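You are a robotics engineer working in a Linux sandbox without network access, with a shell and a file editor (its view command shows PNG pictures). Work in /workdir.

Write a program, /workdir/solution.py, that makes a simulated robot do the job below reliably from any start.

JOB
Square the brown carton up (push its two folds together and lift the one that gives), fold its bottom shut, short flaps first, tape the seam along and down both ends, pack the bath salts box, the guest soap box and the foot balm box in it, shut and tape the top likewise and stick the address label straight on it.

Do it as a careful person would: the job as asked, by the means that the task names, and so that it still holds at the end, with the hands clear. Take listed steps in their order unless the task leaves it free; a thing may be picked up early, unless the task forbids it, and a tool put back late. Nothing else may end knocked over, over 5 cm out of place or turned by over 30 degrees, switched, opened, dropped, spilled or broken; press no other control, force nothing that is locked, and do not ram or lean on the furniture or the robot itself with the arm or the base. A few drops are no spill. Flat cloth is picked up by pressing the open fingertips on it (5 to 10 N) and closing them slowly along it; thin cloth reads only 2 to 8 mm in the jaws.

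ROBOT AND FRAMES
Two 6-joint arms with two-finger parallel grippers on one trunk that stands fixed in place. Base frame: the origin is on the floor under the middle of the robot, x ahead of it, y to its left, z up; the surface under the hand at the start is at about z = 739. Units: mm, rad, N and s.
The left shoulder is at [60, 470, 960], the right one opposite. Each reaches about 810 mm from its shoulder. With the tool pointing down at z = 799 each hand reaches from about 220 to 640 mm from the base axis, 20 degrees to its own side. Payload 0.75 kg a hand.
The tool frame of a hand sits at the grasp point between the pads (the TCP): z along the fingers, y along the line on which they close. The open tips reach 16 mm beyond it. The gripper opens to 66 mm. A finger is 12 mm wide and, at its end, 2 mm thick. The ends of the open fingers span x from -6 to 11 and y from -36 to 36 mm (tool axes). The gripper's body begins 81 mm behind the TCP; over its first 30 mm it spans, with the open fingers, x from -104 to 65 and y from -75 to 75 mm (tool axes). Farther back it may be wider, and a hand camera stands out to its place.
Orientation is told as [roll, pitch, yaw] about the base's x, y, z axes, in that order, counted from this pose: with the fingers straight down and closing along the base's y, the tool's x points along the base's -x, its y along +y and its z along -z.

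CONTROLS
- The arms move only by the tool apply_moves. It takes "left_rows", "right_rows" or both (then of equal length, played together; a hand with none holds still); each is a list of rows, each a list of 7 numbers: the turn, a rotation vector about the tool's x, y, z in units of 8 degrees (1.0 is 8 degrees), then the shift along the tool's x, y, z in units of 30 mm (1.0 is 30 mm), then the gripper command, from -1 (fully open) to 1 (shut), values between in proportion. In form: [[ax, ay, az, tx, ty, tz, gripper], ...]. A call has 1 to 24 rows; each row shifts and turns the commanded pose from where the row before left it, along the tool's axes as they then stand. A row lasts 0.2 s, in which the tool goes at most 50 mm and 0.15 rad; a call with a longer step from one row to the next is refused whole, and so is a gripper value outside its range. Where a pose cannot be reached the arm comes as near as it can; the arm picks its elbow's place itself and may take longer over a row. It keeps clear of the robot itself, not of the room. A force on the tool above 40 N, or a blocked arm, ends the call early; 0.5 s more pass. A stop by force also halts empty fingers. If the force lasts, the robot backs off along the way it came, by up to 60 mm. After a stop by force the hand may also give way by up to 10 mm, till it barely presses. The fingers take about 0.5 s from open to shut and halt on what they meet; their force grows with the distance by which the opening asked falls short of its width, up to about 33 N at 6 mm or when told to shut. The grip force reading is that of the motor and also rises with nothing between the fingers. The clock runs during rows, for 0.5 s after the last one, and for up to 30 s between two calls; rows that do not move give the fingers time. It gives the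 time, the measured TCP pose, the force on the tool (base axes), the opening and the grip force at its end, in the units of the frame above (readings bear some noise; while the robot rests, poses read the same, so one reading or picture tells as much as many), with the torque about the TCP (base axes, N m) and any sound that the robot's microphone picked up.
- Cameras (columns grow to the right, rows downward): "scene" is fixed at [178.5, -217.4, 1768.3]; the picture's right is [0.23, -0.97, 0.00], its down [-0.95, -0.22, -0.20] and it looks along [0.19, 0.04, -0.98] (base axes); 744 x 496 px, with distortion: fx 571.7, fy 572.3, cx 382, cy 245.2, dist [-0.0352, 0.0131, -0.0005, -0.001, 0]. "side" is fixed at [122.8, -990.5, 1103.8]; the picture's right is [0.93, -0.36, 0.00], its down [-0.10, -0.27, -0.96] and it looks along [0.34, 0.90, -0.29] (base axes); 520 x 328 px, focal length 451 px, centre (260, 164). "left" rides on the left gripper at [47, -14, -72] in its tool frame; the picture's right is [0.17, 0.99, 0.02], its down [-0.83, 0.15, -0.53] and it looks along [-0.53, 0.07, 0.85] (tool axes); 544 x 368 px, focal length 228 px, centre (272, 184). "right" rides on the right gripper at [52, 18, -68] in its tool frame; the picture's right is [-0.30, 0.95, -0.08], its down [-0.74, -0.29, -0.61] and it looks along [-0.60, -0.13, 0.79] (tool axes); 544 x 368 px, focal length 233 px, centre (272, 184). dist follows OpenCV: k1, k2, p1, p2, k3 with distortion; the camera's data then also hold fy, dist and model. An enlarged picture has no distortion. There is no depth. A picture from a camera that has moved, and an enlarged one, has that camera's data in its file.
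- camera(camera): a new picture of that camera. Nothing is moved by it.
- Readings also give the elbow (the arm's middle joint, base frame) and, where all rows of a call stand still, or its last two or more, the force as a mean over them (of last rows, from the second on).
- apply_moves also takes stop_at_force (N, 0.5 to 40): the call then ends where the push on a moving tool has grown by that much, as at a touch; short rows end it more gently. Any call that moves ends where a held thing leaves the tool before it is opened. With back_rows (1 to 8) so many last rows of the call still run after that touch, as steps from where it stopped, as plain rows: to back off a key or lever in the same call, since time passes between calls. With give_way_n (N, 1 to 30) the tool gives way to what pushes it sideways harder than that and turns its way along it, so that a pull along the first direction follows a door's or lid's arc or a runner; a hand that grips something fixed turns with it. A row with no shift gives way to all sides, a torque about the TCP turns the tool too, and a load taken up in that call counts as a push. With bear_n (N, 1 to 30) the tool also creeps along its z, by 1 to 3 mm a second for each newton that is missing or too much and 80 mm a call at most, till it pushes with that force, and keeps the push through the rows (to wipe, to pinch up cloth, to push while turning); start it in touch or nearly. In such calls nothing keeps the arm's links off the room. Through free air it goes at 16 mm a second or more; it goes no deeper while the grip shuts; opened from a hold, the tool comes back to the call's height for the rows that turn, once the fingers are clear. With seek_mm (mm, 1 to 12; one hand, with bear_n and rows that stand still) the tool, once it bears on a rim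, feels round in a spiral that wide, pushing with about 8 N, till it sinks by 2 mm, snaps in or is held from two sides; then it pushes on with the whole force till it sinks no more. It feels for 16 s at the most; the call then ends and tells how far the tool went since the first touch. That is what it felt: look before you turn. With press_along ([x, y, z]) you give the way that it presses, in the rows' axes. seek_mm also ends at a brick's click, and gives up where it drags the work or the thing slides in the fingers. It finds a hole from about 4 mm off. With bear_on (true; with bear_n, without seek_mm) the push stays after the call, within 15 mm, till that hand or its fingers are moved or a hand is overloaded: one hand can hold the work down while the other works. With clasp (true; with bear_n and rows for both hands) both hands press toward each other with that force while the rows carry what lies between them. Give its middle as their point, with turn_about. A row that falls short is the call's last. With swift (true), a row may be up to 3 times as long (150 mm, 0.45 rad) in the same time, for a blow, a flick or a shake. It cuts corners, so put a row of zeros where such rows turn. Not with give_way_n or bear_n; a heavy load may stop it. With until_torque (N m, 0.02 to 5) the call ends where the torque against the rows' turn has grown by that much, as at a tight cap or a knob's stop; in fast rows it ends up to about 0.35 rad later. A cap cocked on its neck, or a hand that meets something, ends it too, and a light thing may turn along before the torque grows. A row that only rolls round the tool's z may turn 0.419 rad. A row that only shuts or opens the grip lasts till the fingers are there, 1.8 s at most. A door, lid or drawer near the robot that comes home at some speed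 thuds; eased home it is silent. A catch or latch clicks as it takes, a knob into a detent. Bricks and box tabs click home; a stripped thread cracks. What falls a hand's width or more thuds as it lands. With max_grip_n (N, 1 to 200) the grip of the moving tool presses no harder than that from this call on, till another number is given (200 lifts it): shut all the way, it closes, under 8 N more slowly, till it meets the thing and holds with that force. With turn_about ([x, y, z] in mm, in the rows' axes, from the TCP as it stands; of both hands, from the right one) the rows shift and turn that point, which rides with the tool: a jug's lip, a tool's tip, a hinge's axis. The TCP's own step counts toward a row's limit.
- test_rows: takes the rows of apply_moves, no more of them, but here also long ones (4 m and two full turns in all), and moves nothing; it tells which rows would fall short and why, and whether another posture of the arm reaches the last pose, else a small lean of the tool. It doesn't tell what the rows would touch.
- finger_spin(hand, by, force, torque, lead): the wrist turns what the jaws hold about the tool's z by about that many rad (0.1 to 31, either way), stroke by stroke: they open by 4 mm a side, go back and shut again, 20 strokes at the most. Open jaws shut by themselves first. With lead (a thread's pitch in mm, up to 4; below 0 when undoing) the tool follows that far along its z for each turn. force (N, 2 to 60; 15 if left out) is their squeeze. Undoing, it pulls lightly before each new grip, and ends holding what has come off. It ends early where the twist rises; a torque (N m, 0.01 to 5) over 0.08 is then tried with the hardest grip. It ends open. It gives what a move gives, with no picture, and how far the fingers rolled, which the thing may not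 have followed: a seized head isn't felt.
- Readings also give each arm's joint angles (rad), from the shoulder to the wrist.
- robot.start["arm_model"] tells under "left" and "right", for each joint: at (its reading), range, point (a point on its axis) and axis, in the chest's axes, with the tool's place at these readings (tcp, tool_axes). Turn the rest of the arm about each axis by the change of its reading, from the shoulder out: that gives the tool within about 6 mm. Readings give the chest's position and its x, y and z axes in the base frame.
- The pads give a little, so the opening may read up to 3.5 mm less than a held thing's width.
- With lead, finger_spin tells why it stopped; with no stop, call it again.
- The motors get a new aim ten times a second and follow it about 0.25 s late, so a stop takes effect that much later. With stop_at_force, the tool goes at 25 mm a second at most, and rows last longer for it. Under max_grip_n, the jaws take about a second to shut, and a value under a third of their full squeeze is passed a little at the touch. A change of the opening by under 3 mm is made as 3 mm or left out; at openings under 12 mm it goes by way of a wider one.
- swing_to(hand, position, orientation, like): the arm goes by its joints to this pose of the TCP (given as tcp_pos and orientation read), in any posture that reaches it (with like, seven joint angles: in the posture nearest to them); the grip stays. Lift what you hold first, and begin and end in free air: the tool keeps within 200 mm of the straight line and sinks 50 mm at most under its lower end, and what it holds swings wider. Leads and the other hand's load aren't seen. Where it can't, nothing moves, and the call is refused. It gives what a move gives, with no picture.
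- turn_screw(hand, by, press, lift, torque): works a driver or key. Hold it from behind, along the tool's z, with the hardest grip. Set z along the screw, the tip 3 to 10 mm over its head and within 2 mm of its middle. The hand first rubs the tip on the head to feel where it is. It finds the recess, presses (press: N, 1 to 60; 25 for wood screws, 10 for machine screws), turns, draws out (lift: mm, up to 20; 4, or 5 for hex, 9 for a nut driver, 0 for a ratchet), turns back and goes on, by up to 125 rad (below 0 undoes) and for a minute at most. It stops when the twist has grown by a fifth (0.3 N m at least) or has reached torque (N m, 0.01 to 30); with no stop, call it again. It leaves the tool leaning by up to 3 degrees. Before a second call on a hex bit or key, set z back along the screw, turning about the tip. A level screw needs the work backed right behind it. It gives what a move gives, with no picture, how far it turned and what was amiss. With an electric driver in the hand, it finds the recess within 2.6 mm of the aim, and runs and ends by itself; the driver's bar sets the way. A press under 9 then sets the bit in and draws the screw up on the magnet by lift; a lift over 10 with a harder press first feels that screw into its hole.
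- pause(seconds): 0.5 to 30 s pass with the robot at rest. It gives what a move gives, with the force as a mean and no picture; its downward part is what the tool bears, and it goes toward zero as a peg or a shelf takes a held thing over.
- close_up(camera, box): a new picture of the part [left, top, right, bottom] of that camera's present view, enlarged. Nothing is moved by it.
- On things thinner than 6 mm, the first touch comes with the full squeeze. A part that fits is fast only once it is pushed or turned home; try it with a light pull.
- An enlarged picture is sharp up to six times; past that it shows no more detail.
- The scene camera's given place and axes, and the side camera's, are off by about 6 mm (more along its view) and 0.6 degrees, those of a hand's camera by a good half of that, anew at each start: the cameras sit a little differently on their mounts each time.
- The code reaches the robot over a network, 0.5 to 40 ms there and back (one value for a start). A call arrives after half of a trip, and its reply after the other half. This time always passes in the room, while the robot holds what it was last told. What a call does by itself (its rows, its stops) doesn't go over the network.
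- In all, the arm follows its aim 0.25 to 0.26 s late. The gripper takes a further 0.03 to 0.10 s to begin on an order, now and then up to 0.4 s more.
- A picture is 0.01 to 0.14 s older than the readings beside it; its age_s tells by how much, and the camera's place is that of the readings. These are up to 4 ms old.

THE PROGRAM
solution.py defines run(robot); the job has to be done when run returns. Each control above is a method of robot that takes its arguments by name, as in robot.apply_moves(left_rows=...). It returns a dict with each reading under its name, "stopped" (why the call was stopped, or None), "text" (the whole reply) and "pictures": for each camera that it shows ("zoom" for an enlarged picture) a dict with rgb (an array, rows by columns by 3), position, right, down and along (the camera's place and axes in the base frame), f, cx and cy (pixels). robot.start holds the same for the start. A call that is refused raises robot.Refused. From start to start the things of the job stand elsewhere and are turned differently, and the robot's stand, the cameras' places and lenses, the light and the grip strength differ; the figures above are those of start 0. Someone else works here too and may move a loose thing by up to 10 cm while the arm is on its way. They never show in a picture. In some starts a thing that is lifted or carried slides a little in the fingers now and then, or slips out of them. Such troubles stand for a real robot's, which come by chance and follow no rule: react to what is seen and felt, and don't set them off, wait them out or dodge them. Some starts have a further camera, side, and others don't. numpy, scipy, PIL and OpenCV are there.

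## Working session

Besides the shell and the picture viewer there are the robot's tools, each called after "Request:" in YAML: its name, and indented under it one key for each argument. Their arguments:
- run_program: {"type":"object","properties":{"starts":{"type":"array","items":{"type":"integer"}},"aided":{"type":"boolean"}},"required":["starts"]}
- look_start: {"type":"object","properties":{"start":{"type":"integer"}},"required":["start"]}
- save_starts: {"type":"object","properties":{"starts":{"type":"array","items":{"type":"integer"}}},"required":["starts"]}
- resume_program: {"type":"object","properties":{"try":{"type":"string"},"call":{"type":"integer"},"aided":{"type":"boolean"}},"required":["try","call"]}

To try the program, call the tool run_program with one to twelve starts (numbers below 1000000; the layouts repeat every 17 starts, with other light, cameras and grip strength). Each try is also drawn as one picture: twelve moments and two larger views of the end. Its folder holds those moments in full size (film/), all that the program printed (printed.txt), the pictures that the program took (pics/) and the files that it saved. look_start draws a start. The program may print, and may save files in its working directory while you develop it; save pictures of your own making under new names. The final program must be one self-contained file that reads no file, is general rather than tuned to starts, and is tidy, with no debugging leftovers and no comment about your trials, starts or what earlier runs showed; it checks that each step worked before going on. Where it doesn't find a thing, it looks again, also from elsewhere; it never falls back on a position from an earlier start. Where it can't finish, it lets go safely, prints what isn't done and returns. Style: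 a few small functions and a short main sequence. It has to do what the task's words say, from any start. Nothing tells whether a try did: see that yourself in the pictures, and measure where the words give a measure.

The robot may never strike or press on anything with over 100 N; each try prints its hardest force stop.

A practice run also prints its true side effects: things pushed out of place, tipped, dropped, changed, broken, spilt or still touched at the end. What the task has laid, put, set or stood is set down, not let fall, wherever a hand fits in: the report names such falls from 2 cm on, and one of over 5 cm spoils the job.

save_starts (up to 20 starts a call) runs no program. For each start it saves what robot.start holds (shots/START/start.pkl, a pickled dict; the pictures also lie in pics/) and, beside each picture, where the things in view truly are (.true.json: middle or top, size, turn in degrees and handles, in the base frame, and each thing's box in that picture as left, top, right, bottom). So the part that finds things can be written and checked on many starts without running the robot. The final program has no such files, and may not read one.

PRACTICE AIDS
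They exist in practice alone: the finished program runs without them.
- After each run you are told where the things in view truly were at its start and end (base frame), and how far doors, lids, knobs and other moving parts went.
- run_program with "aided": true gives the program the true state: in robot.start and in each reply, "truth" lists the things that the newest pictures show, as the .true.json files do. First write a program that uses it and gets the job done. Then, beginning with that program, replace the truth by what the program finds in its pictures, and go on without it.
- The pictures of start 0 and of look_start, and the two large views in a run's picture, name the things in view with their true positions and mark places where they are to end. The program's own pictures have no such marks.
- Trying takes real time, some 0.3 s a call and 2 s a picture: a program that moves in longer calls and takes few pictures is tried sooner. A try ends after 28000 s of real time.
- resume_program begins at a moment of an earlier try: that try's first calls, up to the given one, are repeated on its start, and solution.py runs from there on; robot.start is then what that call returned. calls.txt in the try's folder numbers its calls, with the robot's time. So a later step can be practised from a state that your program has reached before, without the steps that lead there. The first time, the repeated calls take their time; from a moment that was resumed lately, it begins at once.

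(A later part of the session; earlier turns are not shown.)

View /workdir/w/a.png

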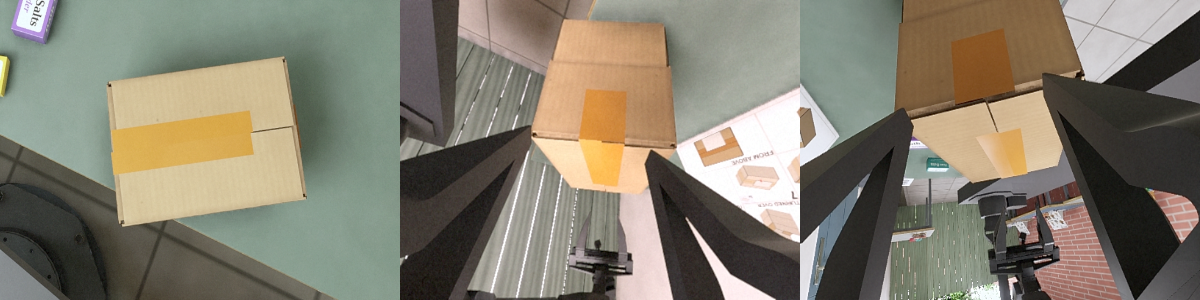

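Request:
run_program:
  starts: [152,153,154,155,156,157,158,159,160,161,162,163]

```text
start 152: the program ran to its end; ended at 1309 s after 679 calls; force stops 0; side effects: none; picture: runs/142_start152/film.png
truly, at the start (base frame, mm): brown carton middle [389.0, -88.0, 742.0], turned -74.0 degrees; bath salts box middle [418.0, 127.0, 759.0], turned 110.0 degrees; brown carton inside top [346.0, -100.0, 818.0], turned -74.0 degrees; guest soap box middle [495.0, 306.0, 754.0], turned 29.0 degrees; foot balm box middle [359.0, 322.0, 757.0], turned 111.0 degrees; address label middle [586.0, 53.0, 815.0], turned -78.0 degrees; brown carton left bottom flap middle [298.0, -77.0, 748.0], turned to 0.0 degrees (shut 90.0, open 0.0); brown carton front bottom flap middle [304.0, -112.0, 742.0], turned to 0.0 degrees (shut 90.0, open 0.0); brown carton left wall middle [380.0, -54.0, 748.0], turned to 2.0 degrees (shut 90.0, open 0.0); brown carton back bottom flap middle [344.0, -256.0, 751.0], turned to 0.0 degrees (shut 90.0, open 0.0); brown carton back wall middle [429.0, -232.0, 751.0], turned to 178.0 degrees (shut 90.0, open 0.0); brown carton right bottom flap middle [357.0, -289.0, 744.0], turned to -0.0 degrees (shut 90.0, open 0.0); brown carton left top flap middle [462.0, -31.0, 748.0], turned to 0.0 degrees (shut 90.0, open 0.0); brown carton front top flap middle [475.0, -64.0, 742.0], turned to 0.0 degrees (shut 90.0, open 0.0); brown carton right wall middle [439.0, -266.0, 744.0], turned to 2.0 degrees (shut 90.0, open 0.0); brown carton back top flap middle [515.0, -208.0, 751.0], turned to 0.0 degrees (shut 90.0, open 0.0)
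truly, at the end (base frame, mm): brown carton middle [473.0, -99.0, 792.0], turned -49.0 degrees; bath salts box middle [423.0, -146.0, 795.0], turned 42.0 degrees; brown carton inside top [415.0, -149.0, 748.0], turned -49.0 degrees; guest soap box middle [416.0, -114.0, 760.0], turned 41.0 degrees; foot balm box middle [449.0, -156.0, 763.0], turned 42.0 degrees; address label middle [430.0, -130.0, 845.0], turned -140.0 degrees; red tape gun middle [485.0, -533.0, 769.0], turned -38.0 degrees
truly, parts that move: brown carton left bottom flap turns from 90 (shut) to 0 (open) degrees: 0 at the start, 0 to 148.4 on the way, 89.7 at the end; brown carton front bottom flap turns from 90 (shut) to 0 (open) degrees: 0 at the start, -0.3 to 90.4 on the way, 90 at the end; brown carton left wall turns from 90 (shut) to 0 (open) degrees: 2 at the start, 2 to 135 on the way, 89.4 at the end; brown carton back bottom flap turns from 90 (shut) to 0 (open) degrees: 0 at the start, -4.7 to 90.4 on the way, 90 at the end; brown carton back wall turns from 90 (shut) to 0 (open) degrees: 178 at the start, 45 to 178 on the way, 90.6 at the end; brown carton right bottom flap turns from 90 (shut) to 0 (open) degrees: -0 at the start, -0.1 to 152 on the way, 89.7 at the end; brown carton left top flap turns from 90 (shut) to 0 (open) degrees: 0 at the start, -0.5 to 149.5 on the way, 90 at the end; brown carton front top flap turns from 90 (shut) to 0 (open) degrees: 0 at the start, -0.5 to 90.3 on the way, 90.3 at the end

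start 153: the program ran to its end; ended at 1499 s after 745 calls; force stops 0; side effects: none; picture: runs/142_start153/film.png
truly, at the start (base frame, mm): brown carton middle [380.0, -240.0, 741.0], turned -55.0 degrees; bath salts box middle [356.0, 133.0, 757.0], turned 112.0 degrees; brown carton inside top [343.0, -265.0, 817.0], turned -55.0 degrees; guest soap box middle [286.0, -2.0, 753.0], turned -20.0 degrees; foot balm box middle [250.0, 121.0, 755.0], turned -87.0 degrees; address label middle [499.0, 56.0, 814.0], turned -52.0 degrees; brown carton back wall middle [465.0, -363.0, 750.0], turned to 178.0 degrees (shut 90.0, open 0.0); brown carton back bottom flap middle [392.0, -414.0, 750.0], turned to 0.0 degrees (shut 90.0, open 0.0); brown carton front bottom flap middle [307.0, -290.0, 741.0], turned to 0.0 degrees (shut 90.0, open 0.0); brown carton left bottom flap middle [290.0, -259.0, 747.0], turned to 0.0 degrees (shut 90.0, open 0.0); brown carton left wall middle [360.0, -211.0, 747.0], turned to 2.0 degrees (shut 90.0, open 0.0); brown carton right bottom flap middle [416.0, -440.0, 743.0], turned to -0.0 degrees (shut 90.0, open 0.0); brown carton right wall middle [485.0, -392.0, 743.0], turned to 2.0 degrees (shut 90.0, open 0.0); brown carton back top flap middle [538.0, -312.0, 750.0], turned to 0.0 degrees (shut 90.0, open 0.0); brown carton front top flap middle [453.0, -189.0, 741.0], turned to 0.0 degrees (shut 90.0, open 0.0); brown carton left top flap middle [430.0, -162.0, 747.0], turned to 0.0 degrees (shut 90.0, open 0.0)
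truly, at the end (base frame, mm): brown carton middle [474.0, -101.0, 791.0], turned -49.0 degrees; bath salts box middle [422.0, -150.0, 793.0], turned -139.0 degrees; brown carton inside top [416.0, -151.0, 747.0], turned -49.0 degrees; guest soap box middle [415.0, -115.0, 759.0], turned 41.0 degrees; foot balm box middle [449.0, -160.0, 762.0], turned 42.0 degrees; address label middle [433.0, -135.0, 844.0], turned -140.0 degrees; red tape gun middle [453.0, -566.0, 768.0], turned 3.0 degrees
truly, parts that move: brown carton back wall turns from 90 (shut) to 0 (open) degrees: 178 at the start, 45 to 178 on the way, 90.1 at the end; brown carton back bottom flap turns from 90 (shut) to 0 (open) degrees: 0 at the start, -4.7 to 90.3 on the way, 90 at the end; brown carton front bottom flap turns from 90 (shut) to 0 (open) degrees: 0 at the start, -0.3 to 90.3 on the way, 90 at the end; brown carton left bottom flap turns from 90 (shut) to 0 (open) degrees: 0 at the start, -1.4 to 151.1 on the way, 89.7 at the end; brown carton left wall turns from 90 (shut) to 0 (open) degrees: 2 at the start, 2 to 135 on the way, 89.9 at the end; brown carton right bottom flap turns from 90 (shut) to 0 (open) degrees: -0 at the start, -0.2 to 150.3 on the way, 89.7 at the end; brown carton right wall turns from 90 (shut) to 0 (open) degrees: 2 at the start, 2 to 135 on the way, 89.9 at the end; brown carton back top flap turns from 90 (shut) to 0 (open) degrees: 0 at the start, -1 to 90.4 on the way, 90.3 at the end

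start 154: the program ran to its end; ended at 1344 s after 686 calls; force stops 0; side effects: none; picture: runs/142_start154/film.png
truly, at the start (base frame, mm): brown carton middle [407.0, -114.0, 734.0], turned -80.0 degrees; bath salts box middle [464.0, 259.0, 751.0], turned -79.0 degrees; brown carton inside top [363.0, -122.0, 811.0], turned -80.0 degrees; guest soap box middle [323.0, 57.0, 746.0], turned 39.0 degrees; foot balm box middle [342.0, 286.0, 749.0], turned -147.0 degrees; address label middle [554.0, 130.0, 807.0], turned -88.0 degrees; brown carton back wall middle [433.0, -262.0, 743.0], turned to 178.0 degrees (shut 90.0, open 0.0); brown carton front bottom flap middle [320.0, -129.0, 734.0], turned to 0.0 degrees (shut 90.0, open 0.0); brown carton back bottom flap middle [345.0, -277.0, 743.0], turned to 0.0 degrees (shut 90.0, open 0.0); brown carton left wall middle [401.0, -80.0, 740.0], turned to 2.0 degrees (shut 90.0, open 0.0); brown carton left bottom flap middle [318.0, -94.0, 740.0], turned to 0.0 degrees (shut 90.0, open 0.0); brown carton right wall middle [439.0, -297.0, 737.0], turned to 2.0 degrees (shut 90.0, open 0.0); brown carton right bottom flap middle [355.0, -311.0, 737.0], turned to -0.0 degrees (shut 90.0, open 0.0); brown carton front top flap middle [495.0, -99.0, 734.0], turned to 0.0 degrees (shut 90.0, open 0.0); brown carton back top flap middle [520.0, -247.0, 743.0], turned to 0.0 degrees (shut 90.0, open 0.0); brown carton left top flap middle [485.0, -65.0, 740.0], turned to 0.0 degrees (shut 90.0, open 0.0)
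truly, at the end (base frame, mm): brown carton middle [473.0, -108.0, 785.0], turned -56.0 degrees; bath salts box middle [418.0, -154.0, 788.0], turned -144.0 degrees; brown carton inside top [410.0, -151.0, 740.0], turned -56.0 degrees; guest soap box middle [421.0, -116.0, 752.0], turned 34.0 degrees; foot balm box middle [445.0, -165.0, 755.0], turned -143.0 degrees; address label middle [430.0, -139.0, 837.0], turned -146.0 degrees; red tape gun middle [479.0, -505.0, 761.0], turned 19.0 degrees
truly, parts that move: brown carton back wall turns from 90 (shut) to 0 (open) degrees: 178 at the start, 45 to 178 on the way, 92.3 at the end; brown carton front bottom flap turns from 90 (shut) to 0 (open) degrees: 0 at the start, -0.1 to 90.3 on the way, 90 at the end; brown carton back bottom flap turns from 90 (shut) to 0 (open) degrees: 0 at the start, -4.5 to 90.3 on the way, 90 at the end; brown carton left wall turns from 90 (shut) to 0 (open) degrees: 2 at the start, 2 to 135 on the way, 87.7 at the end; brown carton left bottom flap turns from 90 (shut) to 0 (open) degrees: 0 at the start, 0 to 149 on the way, 89.7 at the end; brown carton right wall turns from 90 (shut) to 0 (open) degrees: 2 at the start, 2 to 135 on the way, 87.7 at the end; brown carton right bottom flap turns from 90 (shut) to 0 (open) degrees: -0 at the start, -0.2 to 149.5 on the way, 89.7 at the end; brown carton front top flap turns from 90 (shut) to 0 (open) degrees: 0 at the start, 0 to 90.4 on the way, 90.3 at the end

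start 155: the program ran to its end; ended at 1557 s after 798 calls; force stops 0; side effects: none; picture: runs/142_start155/film.png
truly, at the start (base frame, mm): brown carton middle [388.0, -163.0, 735.0], turned -116.0 degrees; bath salts box middle [393.0, 194.0, 754.0], turned -69.0 degrees; brown carton inside top [348.0, -144.0, 812.0], turned -116.0 degrees; guest soap box middle [313.0, 55.0, 749.0], turned -91.0 degrees; foot balm box middle [472.0, 31.0, 752.0], turned -77.0 degrees; address label middle [580.0, 77.0, 808.0], turned -99.0 degrees; brown carton left bottom flap middle [327.0, -94.0, 741.0], turned to 0.0 degrees (shut 90.0, open 0.0); brown carton front bottom flap middle [308.0, -124.0, 735.0], turned to 0.0 degrees (shut 90.0, open 0.0); brown carton left wall middle [403.0, -131.0, 741.0], turned to 2.0 degrees (shut 90.0, open 0.0); brown carton back bottom flap middle [243.0, -260.0, 744.0], turned to 0.0 degrees (shut 90.0, open 0.0); brown carton back wall middle [324.0, -298.0, 744.0], turned to 178.0 degrees (shut 90.0, open 0.0); brown carton left top flap middle [480.0, -168.0, 741.0], turned to 0.0 degrees (shut 90.0, open 0.0); brown carton front top flap middle [468.0, -201.0, 735.0], turned to 0.0 degrees (shut 90.0, open 0.0); brown carton back top flap middle [404.0, -336.0, 744.0], turned to 0.0 degrees (shut 90.0, open 0.0); label feeder middle [605.0, 73.0, 771.0], turned -99.0 degrees
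truly, at the end (base frame, mm): brown carton middle [463.0, -107.0, 785.0], turned -54.0 degrees; bath salts box middle [410.0, -151.0, 795.0], turned -141.0 degrees; brown carton inside top [401.0, -152.0, 741.0], turned -54.0 degrees; guest soap box middle [410.0, -118.0, 755.0], turned -144.0 degrees; foot balm box middle [442.0, -161.0, 758.0], turned 39.0 degrees; address label middle [424.0, -139.0, 838.0], turned -144.0 degrees; red tape gun middle [364.0, -536.0, 762.0], turned 29.0 degrees
truly, parts that move: brown carton left bottom flap turns from 90 (shut) to 0 (open) degrees: 0 at the start, 0 to 148 on the way, 89.7 at the end; brown carton front bottom flap turns from 90 (shut) to 0 (open) degrees: 0 at the start, -0.1 to 90.3 on the way, 90 at the end; brown carton left wall turns from 90 (shut) to 0 (open) degrees: 2 at the start, 2 to 135 on the way, 87.4 at the end; brown carton back bottom flap turns from 90 (shut) to 0 (open) degrees: 0 at the start, -3.4 to 90.3 on the way, 90 at the end; brown carton back wall turns from 90 (shut) to 0 (open) degrees: 178 at the start, 45 to 178 on the way, 92.6 at the end; brown carton left top flap turns from 90 (shut) to 0 (open) degrees: 0 at the start, 0 to 153 on the way, 91.8 at the end; brown carton front top flap turns from 90 (shut) to 0 (open) degrees: 0 at the start, -0.9 to 90.4 on the way, 90.3 at the end; brown carton back top flap turns from 90 (shut) to 0 (open) degrees: 0 at the start, 0 to 90.3 on the way, 90.2 at the end

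start 156: the program ran to its end; ended at 1451 s after 750 calls; force stops 0; side effects: none; picture: runs/142_start156/film.png
truly, at the start (base frame, mm): brown carton middle [444.0, -147.0, 742.0], turned -68.0 degrees; bath salts box middle [385.0, 63.0, 761.0], turned -149.0 degrees; brown carton inside top [402.0, -164.0, 819.0], turned -68.0 degrees; guest soap box middle [384.0, 227.0, 756.0], turned -3.0 degrees; foot balm box middle [259.0, 169.0, 759.0], turned -47.0 degrees; address label middle [525.0, 125.0, 815.0], turned -76.0 degrees; brown carton left bottom flap middle [352.0, -146.0, 749.0], turned to 0.0 degrees (shut 90.0, open 0.0); brown carton front bottom flap middle [361.0, -180.0, 742.0], turned to 0.0 degrees (shut 90.0, open 0.0); brown carton left wall middle [431.0, -115.0, 749.0], turned to 2.0 degrees (shut 90.0, open 0.0); label feeder middle [550.0, 131.0, 778.0], turned -76.0 degrees; brown carton left top flap middle [509.0, -83.0, 749.0], turned to 0.0 degrees (shut 90.0, open 0.0); brown carton back bottom flap middle [417.0, -319.0, 751.0], turned to 0.0 degrees (shut 90.0, open 0.0); brown carton front top flap middle [526.0, -114.0, 742.0], turned to 0.0 degrees (shut 90.0, open 0.0); brown carton back wall middle [499.0, -286.0, 751.0], turned to 178.0 degrees (shut 90.0, open 0.0); brown carton right bottom flap middle [433.0, -351.0, 745.0], turned to -0.0 degrees (shut 90.0, open 0.0); brown carton right wall middle [512.0, -319.0, 745.0], turned to 2.0 degrees (shut 90.0, open 0.0)
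truly, at the end (base frame, mm): brown carton middle [474.0, -111.0, 793.0], turned -52.0 degrees; bath salts box middle [422.0, -157.0, 803.0], turned 40.0 degrees; brown carton inside top [414.0, -158.0, 748.0], turned -52.0 degrees; guest soap box middle [421.0, -122.0, 762.0], turned -142.0 degrees; foot balm box middle [449.0, -170.0, 766.0], turned -140.0 degrees; address label middle [435.0, -146.0, 845.0], turned -141.0 degrees; red tape gun middle [572.0, -533.0, 769.0], turned -19.0 degrees
truly, parts that move: brown carton left bottom flap turns from 90 (shut) to 0 (open) degrees: 0 at the start, -0.1 to 152.2 on the way, 89.7 at the end; brown carton front bottom flap turns from 90 (shut) to 0 (open) degrees: 0 at the start, -0.1 to 90.4 on the way, 90 at the end; brown carton left wall turns from 90 (shut) to 0 (open) degrees: 2 at the start, 2 to 135 on the way, 88.3 at the end; brown carton left top flap turns from 90 (shut) to 0 (open) degrees: 0 at the start, -1 to 152.8 on the way, 91.7 at the end; brown carton back bottom flap turns from 90 (shut) to 0 (open) degrees: 0 at the start, -4.1 to 90.4 on the way, 90 at the end; brown carton front top flap turns from 90 (shut) to 0 (open) degrees: 0 at the start, 0 to 90.4 on the way, 90.4 at the end; brown carton back wall turns from 90 (shut) to 0 (open) degrees: 178 at the start, 45 to 178 on the way, 91.7 at the end; brown carton right bottom flap turns from 90 (shut) to 0 (open) degrees: -0 at the start, -0 to 152.5 on the way, 89.7 at the end

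start 157: the program ran to its end; ended at 1477 s after 749 calls; force stops 0; side effects: none; picture: runs/142_start157/film.png
truly, at the start (base frame, mm): bath salts box middle [356.0, 174.0, 763.0], turned -98.0 degrees; brown carton inside top [448.0, -141.0, 820.0], turned -125.0 degrees; guest soap box middle [463.0, 300.0, 758.0], turned 178.0 degrees; foot balm box middle [367.0, 39.0, 761.0], turned -101.0 degrees; address label middle [503.0, 50.0, 817.0], turned -100.0 degrees; label feeder middle [529.0, 46.0, 779.0], turned -100.0 degrees; brown carton back bottom flap middle [325.0, -238.0, 752.0], turned to 0.0 degrees (shut 90.0, open 0.0); brown carton left bottom flap middle [435.0, -89.0, 750.0], turned to 0.0 degrees (shut 90.0, open 0.0); brown carton right bottom flap middle [308.0, -269.0, 746.0], turned to -0.0 degrees (shut 90.0, open 0.0); brown carton front bottom flap middle [412.0, -115.0, 743.0], turned to 0.0 degrees (shut 90.0, open 0.0); brown carton back wall middle [398.0, -289.0, 752.0], turned to 178.0 degrees (shut 90.0, open 0.0); brown carton left wall middle [505.0, -138.0, 750.0], turned to 2.0 degrees (shut 90.0, open 0.0); brown carton back top flap middle [470.0, -340.0, 752.0], turned to 0.0 degrees (shut 90.0, open 0.0)
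truly, at the end (base frame, mm): brown carton middle [473.0, -94.0, 794.0], turned -55.0 degrees; bath salts box middle [421.0, -138.0, 805.0], turned -143.0 degrees; brown carton inside top [410.0, -139.0, 749.0], turned -55.0 degrees; guest soap box middle [423.0, -103.0, 763.0], turned 37.0 degrees; foot balm box middle [454.0, -146.0, 767.0], turned -143.0 degrees; address label middle [432.0, -125.0, 846.0], turned -145.0 degrees; red tape gun middle [436.0, -536.0, 770.0], turned -44.0 degrees
truly, parts that move: brown carton back bottom flap turns from 90 (shut) to 0 (open) degrees: 0 at the start, -3.9 to 90.3 on the way, 90 at the end; brown carton left bottom flap turns from 90 (shut) to 0 (open) degrees: 0 at the start, 0 to 148.4 on the way, 89.7 at the end; brown carton right bottom flap turns from 90 (shut) to 0 (open) degrees: -0 at the start, -0.4 to 148.8 on the way, 89.7 at the end; brown carton front bottom flap turns from 90 (shut) to 0 (open) degrees: 0 at the start, -0.1 to 90.3 on the way, 90 at the end; brown carton back wall turns from 90 (shut) to 0 (open) degrees: 178 at the start, 45 to 178 on the way, 92.1 at the end; brown carton left wall turns from 90 (shut) to 0 (open) degrees: 2 at the start, 2 to 135 on the way, 87.9 at the end; brown carton back top flap turns from 90 (shut) to 0 (open) degrees: 0 at the start, 0 to 90.3 on the way, 90.2 at the end; brown carton left top flap turns from 90 (shut) to 0 (open) degrees: 0 at the start, -0.3 to 149.6 on the way, 90 at the end

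start 158: the program ran to its end; ended at 1396 s after 716 calls; force stops 0; side effects: none; picture: runs/142_start158/film.png
truly, at the start (base frame, mm): brown carton middle [502.0, -165.0, 736.0], turned -89.0 degrees; bath salts box middle [459.0, 61.0, 754.0], turned 167.0 degrees; brown carton inside top [457.0, -166.0, 812.0], turned -89.0 degrees; guest soap box middle [629.0, 200.0, 749.0], turned -11.0 degrees; foot balm box middle [427.0, 206.0, 752.0], turned 76.0 degrees; address label middle [619.0, 83.0, 809.0], turned -106.0 degrees; brown carton left bottom flap middle [416.0, -132.0, 742.0], turned to 0.0 degrees (shut 90.0, open 0.0); brown carton front bottom flap middle [413.0, -167.0, 736.0], turned to 0.0 degrees (shut 90.0, open 0.0); brown carton left wall middle [501.0, -130.0, 742.0], turned to 2.0 degrees (shut 90.0, open 0.0); brown carton back bottom flap middle [417.0, -317.0, 745.0], turned to 0.0 degrees (shut 90.0, open 0.0); brown carton right bottom flap middle [421.0, -352.0, 738.0], turned to -0.0 degrees (shut 90.0, open 0.0); brown carton back wall middle [505.0, -315.0, 745.0], turned to 178.0 degrees (shut 90.0, open 0.0); brown carton left top flap middle [586.0, -128.0, 742.0], turned to 0.0 degrees (shut 90.0, open 0.0); brown carton front top flap middle [591.0, -163.0, 736.0], turned to 0.0 degrees (shut 90.0, open 0.0); brown carton right wall middle [506.0, -350.0, 738.0], turned to 2.0 degrees (shut 90.0, open 0.0); label feeder middle [643.0, 76.0, 771.0], turned -106.0 degrees
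truly, at the end (base frame, mm): brown carton middle [480.0, -97.0, 786.0], turned -53.0 degrees; bath salts box middle [423.0, -142.0, 793.0], turned -141.0 degrees; brown carton inside top [419.0, -144.0, 742.0], turned -53.0 degrees; guest soap box middle [426.0, -109.0, 755.0], turned -142.0 degrees; foot balm box middle [456.0, -148.0, 758.0], turned 38.0 degrees; address label middle [440.0, -134.0, 839.0], turned -143.0 degrees; red tape gun middle [486.0, -555.0, 763.0], turned -48.0 degrees
truly, parts that move: brown carton left bottom flap turns from 90 (shut) to 0 (open) degrees: 0 at the start, -0.6 to 154.6 on the way, 89.7 at the end; brown carton front bottom flap turns from 90 (shut) to 0 (open) degrees: 0 at the start, -0.2 to 90.4 on the way, 90 at the end; brown carton left wall turns from 90 (shut) to 0 (open) degrees: 2 at the start, 2 to 135 on the way, 87.4 at the end; brown carton back bottom flap turns from 90 (shut) to 0 (open) degrees: 0 at the start, -4.5 to 90.5 on the way, 90 at the end; brown carton right bottom flap turns from 90 (shut) to 0 (open) degrees: -0 at the start, -0.9 to 152.9 on the way, 89.7 at the end; brown carton back wall turns from 90 (shut) to 0 (open) degrees: 178 at the start, 45 to 178 on the way, 92.6 at the end; brown carton left top flap turns from 90 (shut) to 0 (open) degrees: 0 at the start, -1.3 to 155.6 on the way, 93.4 at the end; brown carton front top flap turns from 90 (shut) to 0 (open) degrees: 0 at the start, -0.2 to 90.4 on the way, 90.4 at the end

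start 159: the program ran to its end; ended at 1454 s after 696 calls; force stops 0; side effects: none; picture: runs/142_start159/film.png
truly, at the start (base frame, mm): brown carton middle [452.0, -114.0, 748.0], turned -101.0 degrees; bath salts box middle [458.0, 103.0, 766.0], turned 2.0 degrees; brown carton inside top [408.0, -105.0, 825.0], turned -101.0 degrees; guest soap box middle [444.0, 351.0, 761.0], turned 78.0 degrees; foot balm box middle [525.0, 187.0, 764.0], turned 13.0 degrees; address label middle [653.0, 134.0, 822.0], turned -60.0 degrees; brown carton front bottom flap middle [365.0, -96.0, 748.0], turned to 0.0 degrees (shut 90.0, open 0.0); brown carton left bottom flap middle [376.0, -63.0, 755.0], turned to 0.0 degrees (shut 90.0, open 0.0); brown carton back bottom flap middle [335.0, -243.0, 757.0], turned to 0.0 degrees (shut 90.0, open 0.0); brown carton left wall middle [459.0, -79.0, 755.0], turned to 2.0 degrees (shut 90.0, open 0.0); brown carton back wall middle [422.0, -261.0, 757.0], turned to 178.0 degrees (shut 90.0, open 0.0); brown carton left top flap middle [542.0, -96.0, 755.0], turned to 0.0 degrees (shut 90.0, open 0.0); brown carton front top flap middle [539.0, -132.0, 748.0], turned to 0.0 degrees (shut 90.0, open 0.0); brown carton back top flap middle [509.0, -278.0, 757.0], turned to 0.0 degrees (shut 90.0, open 0.0); label feeder middle [676.0, 147.0, 784.0], turned -60.0 degrees
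truly, at the end (base frame, mm): brown carton middle [477.0, -117.0, 799.0], turned -52.0 degrees; bath salts box middle [428.0, -161.0, 803.0], turned 39.0 degrees; brown carton inside top [417.0, -164.0, 754.0], turned -52.0 degrees; guest soap box middle [423.0, -126.0, 767.0], turned 38.0 degrees; foot balm box middle [456.0, -173.0, 770.0], turned 40.0 degrees; address label middle [438.0, -148.0, 851.0], turned -142.0 degrees; red tape gun middle [517.0, -488.0, 775.0], turned -13.0 degrees
truly, parts that move: brown carton front bottom flap turns from 90 (shut) to 0 (open) degrees: 0 at the start, -0.1 to 90.4 on the way, 90 at the end; brown carton left bottom flap turns from 90 (shut) to 0 (open) degrees: 0 at the start, 0 to 148 on the way, 89.7 at the end; brown carton back bottom flap turns from 90 (shut) to 0 (open) degrees: 0 at the start, -3.6 to 90.4 on the way, 90 at the end; brown carton left wall turns from 90 (shut) to 0 (open) degrees: 2 at the start, 2 to 135 on the way, 88.7 at the end; brown carton back wall turns from 90 (shut) to 0 (open) degrees: 178 at the start, 45 to 178 on the way, 91.3 at the end; brown carton left top flap turns from 90 (shut) to 0 (open) degrees: 0 at the start, 0 to 150 on the way, 90.2 at the end; brown carton front top flap turns from 90 (shut) to 0 (open) degrees: 0 at the start, -0.7 to 90.4 on the way, 90.3 at the end; brown carton back top flap turns from 90 (shut) to 0 (open) degrees: 0 at the start, 0 to 90.4 on the way, 90.3 at the end

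start 160: the program ran to its end; ended at 1327 s after 690 calls; force stops 0; side effects: none; picture: runs/142_start160/film.png
truly, at the start (base frame, mm): brown carton middle [434.0, -194.0, 733.0], turned -83.0 degrees; bath salts box middle [392.0, 105.0, 750.0], turned -117.0 degrees; brown carton inside top [390.0, -200.0, 810.0], turned -83.0 degrees; guest soap box middle [255.0, 130.0, 745.0], turned 160.0 degrees; foot balm box middle [460.0, 235.0, 748.0], turned 50.0 degrees; address label middle [550.0, 90.0, 806.0], turned -101.0 degrees; brown carton left bottom flap middle [346.0, -170.0, 739.0], turned to 0.0 degrees (shut 90.0, open 0.0); brown carton front bottom flap middle [346.0, -205.0, 733.0], turned to 0.0 degrees (shut 90.0, open 0.0); brown carton left wall middle [430.0, -159.0, 739.0], turned to 2.0 degrees (shut 90.0, open 0.0); brown carton back bottom flap middle [365.0, -354.0, 742.0], turned to 0.0 degrees (shut 90.0, open 0.0); brown carton back wall middle [453.0, -343.0, 742.0], turned to 178.0 degrees (shut 90.0, open 0.0); brown carton left top flap middle [514.0, -149.0, 739.0], turned to 0.0 degrees (shut 90.0, open 0.0); brown carton front top flap middle [523.0, -183.0, 733.0], turned to 0.0 degrees (shut 90.0, open 0.0); brown carton right bottom flap middle [373.0, -388.0, 735.0], turned to -0.0 degrees (shut 90.0, open 0.0); brown carton right wall middle [457.0, -378.0, 735.0], turned to 2.0 degrees (shut 90.0, open 0.0); brown carton back top flap middle [541.0, -332.0, 742.0], turned to 0.0 degrees (shut 90.0, open 0.0)
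truly, at the end (base frame, mm): brown carton middle [471.0, -100.0, 783.0], turned -51.0 degrees; bath salts box middle [419.0, -147.0, 787.0], turned -140.0 degrees; brown carton inside top [411.0, -148.0, 739.0], turned -51.0 degrees; guest soap box middle [418.0, -113.0, 751.0], turned 39.0 degrees; foot balm box middle [446.0, -158.0, 754.0], turned 40.0 degrees; address label middle [428.0, -134.0, 836.0], turned -141.0 degrees
truly, parts that move: brown carton left bottom flap turns from 90 (shut) to 0 (open) degrees: 0 at the start, -4 to 149.5 on the way, 89.7 at the end; brown carton front bottom flap turns from 90 (shut) to 0 (open) degrees: 0 at the start, -0.3 to 90.3 on the way, 90 at the end; brown carton left wall turns from 90 (shut) to 0 (open) degrees: 2 at the start, 2 to 135 on the way, 89 at the end; brown carton back bottom flap turns from 90 (shut) to 0 (open) degrees: 0 at the start, -3.9 to 90.3 on the way, 90 at the end; brown carton back wall turns from 90 (shut) to 0 (open) degrees: 178 at the start, 45 to 178 on the way, 91 at the end; brown carton left top flap turns from 90 (shut) to 0 (open) degrees: 0 at the start, -0.1 to 149.9 on the way, 90.8 at the end; brown carton front top flap turns from 90 (shut) to 0 (open) degrees: 0 at the start, -0.2 to 90.4 on the way, 90.4 at the end; brown carton right bottom flap turns from 90 (shut) to 0 (open) degrees: -0 at the start, -0.2 to 149.2 on the way, 89.7 at the end

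start 161: the program ran to its end; ended at 1519 s after 734 calls; force stops 0; side effects: none; picture: runs/142_start161/film.png
truly, at the start (base frame, mm): brown carton middle [495.0, -66.0, 741.0], turned -76.0 degrees; bath salts box middle [458.0, 141.0, 758.0], turned -160.0 degrees; brown carton inside top [451.0, -77.0, 818.0], turned -76.0 degrees; guest soap box middle [328.0, 153.0, 754.0], turned -63.0 degrees; foot balm box middle [361.0, 325.0, 756.0], turned 5.0 degrees; address label middle [503.0, 329.0, 814.0], turned -91.0 degrees; brown carton left bottom flap middle [404.0, -53.0, 747.0], turned to 0.0 degrees (shut 90.0, open 0.0); brown carton front bottom flap middle [408.0, -88.0, 741.0], turned to 0.0 degrees (shut 90.0, open 0.0); brown carton left wall middle [486.0, -32.0, 747.0], turned to 2.0 degrees (shut 90.0, open 0.0); brown carton back bottom flap middle [445.0, -233.0, 750.0], turned to 0.0 degrees (shut 90.0, open 0.0); label feeder middle [529.0, 328.0, 777.0], turned -91.0 degrees; brown carton right bottom flap middle [457.0, -266.0, 744.0], turned to -0.0 degrees (shut 90.0, open 0.0); brown carton back wall middle [531.0, -212.0, 750.0], turned to 178.0 degrees (shut 90.0, open 0.0); brown carton left top flap middle [569.0, -11.0, 747.0], turned to 0.0 degrees (shut 90.0, open 0.0); brown carton front top flap middle [581.0, -45.0, 741.0], turned to 0.0 degrees (shut 90.0, open 0.0); brown carton right wall middle [540.0, -246.0, 744.0], turned to 2.0 degrees (shut 90.0, open 0.0)
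truly, at the end (base frame, mm): brown carton middle [479.0, -86.0, 792.0], turned -50.0 degrees; bath salts box middle [430.0, -134.0, 796.0], turned -138.0 degrees; brown carton inside top [421.0, -135.0, 747.0], turned -50.0 degrees; guest soap box middle [426.0, -99.0, 759.0], turned -139.0 degrees; foot balm box middle [461.0, -140.0, 762.0], turned 43.0 degrees; address label middle [439.0, -123.0, 844.0], turned -140.0 degrees
truly, parts that move: brown carton left bottom flap turns from 90 (shut) to 0 (open) degrees: 0 at the start, -0.1 to 151.6 on the way, 89.7 at the end; brown carton front bottom flap turns from 90 (shut) to 0 (open) degrees: 0 at the start, -0.1 to 90.4 on the way, 90 at the end; brown carton left wall turns from 90 (shut) to 0 (open) degrees: 2 at the start, 2 to 135 on the way, 88.3 at the end; brown carton back bottom flap turns from 90 (shut) to 0 (open) degrees: 0 at the start, -4.3 to 90.4 on the way, 90 at the end; brown carton right bottom flap turns from 90 (shut) to 0 (open) degrees: -0 at the start, -0.3 to 151.6 on the way, 89.7 at the end; brown carton back wall turns from 90 (shut) to 0 (open) degrees: 178 at the start, 45 to 178 on the way, 91.7 at the end; brown carton left top flap turns from 90 (shut) to 0 (open) degrees: 0 at the start, -0.6 to 152.2 on the way, 90.2 at the end; brown carton front top flap turns from 90 (shut) to 0 (open) degrees: 0 at the start, -0.3 to 90.4 on the way, 90.3 at the end

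start 162: the program ran to its end; ended at 1412 s after 755 calls; force stops 0; side effects: none; picture: runs/142_start162/film.png
truly, at the start (base frame, mm): brown carton middle [496.0, -114.0, 742.0], turned -115.0 degrees; bath salts box middle [481.0, 155.0, 759.0], turned 175.0 degrees; brown carton inside top [455.0, -96.0, 819.0], turned -115.0 degrees; guest soap box middle [498.0, 246.0, 754.0], turned 164.0 degrees; foot balm box middle [373.0, 59.0, 757.0], turned 59.0 degrees; address label middle [652.0, 77.0, 815.0], turned -110.0 degrees; brown carton back bottom flap middle [352.0, -214.0, 751.0], turned to 0.0 degrees (shut 90.0, open 0.0); brown carton right bottom flap middle [341.0, -247.0, 744.0], turned to -0.0 degrees (shut 90.0, open 0.0); brown carton back wall middle [433.0, -251.0, 751.0], turned to 178.0 degrees (shut 90.0, open 0.0); brown carton front bottom flap middle [415.0, -77.0, 742.0], turned to 0.0 degrees (shut 90.0, open 0.0); brown carton left bottom flap middle [433.0, -47.0, 748.0], turned to 0.0 degrees (shut 90.0, open 0.0); brown carton back top flap middle [514.0, -287.0, 751.0], turned to 0.0 degrees (shut 90.0, open 0.0); brown carton left wall middle [510.0, -82.0, 748.0], turned to 2.0 degrees (shut 90.0, open 0.0); brown carton front top flap middle [576.0, -151.0, 742.0], turned to 0.0 degrees (shut 90.0, open 0.0); brown carton left top flap middle [587.0, -118.0, 748.0], turned to 0.0 degrees (shut 90.0, open 0.0); red tape gun middle [404.0, -446.0, 769.0], turned -48.0 degrees
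truly, at the end (base frame, mm): brown carton middle [480.0, -105.0, 792.0], turned -54.0 degrees; bath salts box middle [427.0, -153.0, 796.0], turned -142.0 degrees; brown carton inside top [418.0, -151.0, 748.0], turned -54.0 degrees; guest soap box middle [425.0, -118.0, 760.0], turned 38.0 degrees; foot balm box middle [454.0, -162.0, 763.0], turned 39.0 degrees; address label middle [435.0, -138.0, 845.0], turned -144.0 degrees; red tape gun middle [399.0, -443.0, 769.0], turned -48.0 degrees
truly, parts that move: brown carton back bottom flap turns from 90 (shut) to 0 (open) degrees: 0 at the start, -3.3 to 90.3 on the way, 90 at the end; brown carton right bottom flap turns from 90 (shut) to 0 (open) degrees: -0 at the start, -0.6 to 150.6 on the way, 89.7 at the end; brown carton back wall turns from 90 (shut) to 0 (open) degrees: 178 at the start, 45 to 178 on the way, 91.6 at the end; brown carton front bottom flap turns from 90 (shut) to 0 (open) degrees: 0 at the start, -1.4 to 90.3 on the way, 90 at the end; brown carton left bottom flap turns from 90 (shut) to 0 (open) degrees: 0 at the start, -0.9 to 149.4 on the way, 89.7 at the end; brown carton back top flap turns from 90 (shut) to 0 (open) degrees: 0 at the start, 0 to 90.3 on the way, 90.2 at the end; brown carton left wall turns from 90 (shut) to 0 (open) degrees: 2 at the start, 2 to 135 on the way, 88.4 at the end; brown carton front top flap turns from 90 (shut) to 0 (open) degrees: 0 at the start, -0.8 to 90.3 on the way, 90.3 at the end

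start 163: the program ran to its end; ended at 1468 s after 749 calls; force stops 0; side effects: none; picture: runs/142_start163/film.png
truly, at the start (base frame, mm): brown carton middle [427.0, -240.0, 732.0], turned -96.0 degrees; bath salts box middle [400.0, -50.0, 750.0], turned -159.0 degrees; brown carton inside top [382.0, -235.0, 809.0], turned -96.0 degrees; guest soap box middle [377.0, 179.0, 745.0], turned -82.0 degrees; foot balm box middle [347.0, 63.0, 748.0], turned 11.0 degrees; address label middle [553.0, -10.0, 806.0], turned -91.0 degrees; brown carton left wall middle [430.0, -205.0, 739.0], turned to 2.0 degrees (shut 90.0, open 0.0); brown carton back wall middle [410.0, -389.0, 741.0], turned to 178.0 degrees (shut 90.0, open 0.0); brown carton front bottom flap middle [338.0, -230.0, 732.0], turned to 0.0 degrees (shut 90.0, open 0.0); brown carton left bottom flap middle [346.0, -196.0, 739.0], turned to 0.0 degrees (shut 90.0, open 0.0); brown carton back bottom flap middle [322.0, -379.0, 741.0], turned to 0.0 degrees (shut 90.0, open 0.0); brown carton front top flap middle [515.0, -250.0, 732.0], turned to 0.0 degrees (shut 90.0, open 0.0); brown carton left top flap middle [515.0, -215.0, 739.0], turned to 0.0 degrees (shut 90.0, open 0.0); brown carton back top flap middle [498.0, -399.0, 741.0], turned to 0.0 degrees (shut 90.0, open 0.0); brown carton right wall middle [406.0, -424.0, 735.0], turned to 2.0 degrees (shut 90.0, open 0.0); brown carton right bottom flap middle [322.0, -415.0, 735.0], turned to -0.0 degrees (shut 90.0, open 0.0)
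truly, at the end (base frame, mm): brown carton middle [467.0, -101.0, 783.0], turned -49.0 degrees; bath salts box middle [417.0, -150.0, 788.0], turned 44.0 degrees; brown carton inside top [409.0, -152.0, 738.0], turned -49.0 degrees; guest soap box middle [414.0, -115.0, 751.0], turned -139.0 degrees; foot balm box middle [448.0, -157.0, 754.0], turned 42.0 degrees; address label middle [425.0, -135.0, 835.0], turned -139.0 degrees; red tape gun middle [430.0, -644.0, 759.0], turned -37.0 degrees
truly, parts that move: brown carton left wall turns from 90 (shut) to 0 (open) degrees: 2 at the start, 2 to 135 on the way, 87.5 at the end; brown carton back wall turns from 90 (shut) to 0 (open) degrees: 178 at the start, 45 to 178 on the way, 92.5 at the end; brown carton front bottom flap turns from 90 (shut) to 0 (open) degrees: 0 at the start, -0.1 to 90.3 on the way, 90 at the end; brown carton left bottom flap turns from 90 (shut) to 0 (open) degrees: 0 at the start, -0.3 to 151.5 on the way, 89.7 at the end; brown carton back bottom flap turns from 90 (shut) to 0 (open) degrees: 0 at the start, -4.2 to 90.3 on the way, 90 at the end; brown carton front top flap turns from 90 (shut) to 0 (open) degrees: 0 at the start, -0.5 to 90.4 on the way, 90.3 at the end; brown carton left top flap turns from 90 (shut) to 0 (open) degrees: 0 at the start, -0.9 to 151.3 on the way, 90.7 at the end; brown carton back top flap turns from 90 (shut) to 0 (open) degrees: 0 at the start, -0.3 to 90.4 on the way, 90.3 at the end
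```

```bash
cd /workdir; cat runs/142_start*/printed.txt; O=w/b1.png python3 w/tapesheet.py 142 152 153 154 155 156 157; O=w/b2.png python3 w/tapesheet.py 142 158 159 160 161 162 163
```

```text
152 [374, 698]
153 [390, 766]
154 [369, 705]
155 [386, 741, 817]
156 [352, 427, 770]
157 [357, 700, 769]
158 [336, 733]
159 [356, 711]
160 [370, 705]
161 [355, 429, 754]
162 [441, 774]
163 [437, 771]
```

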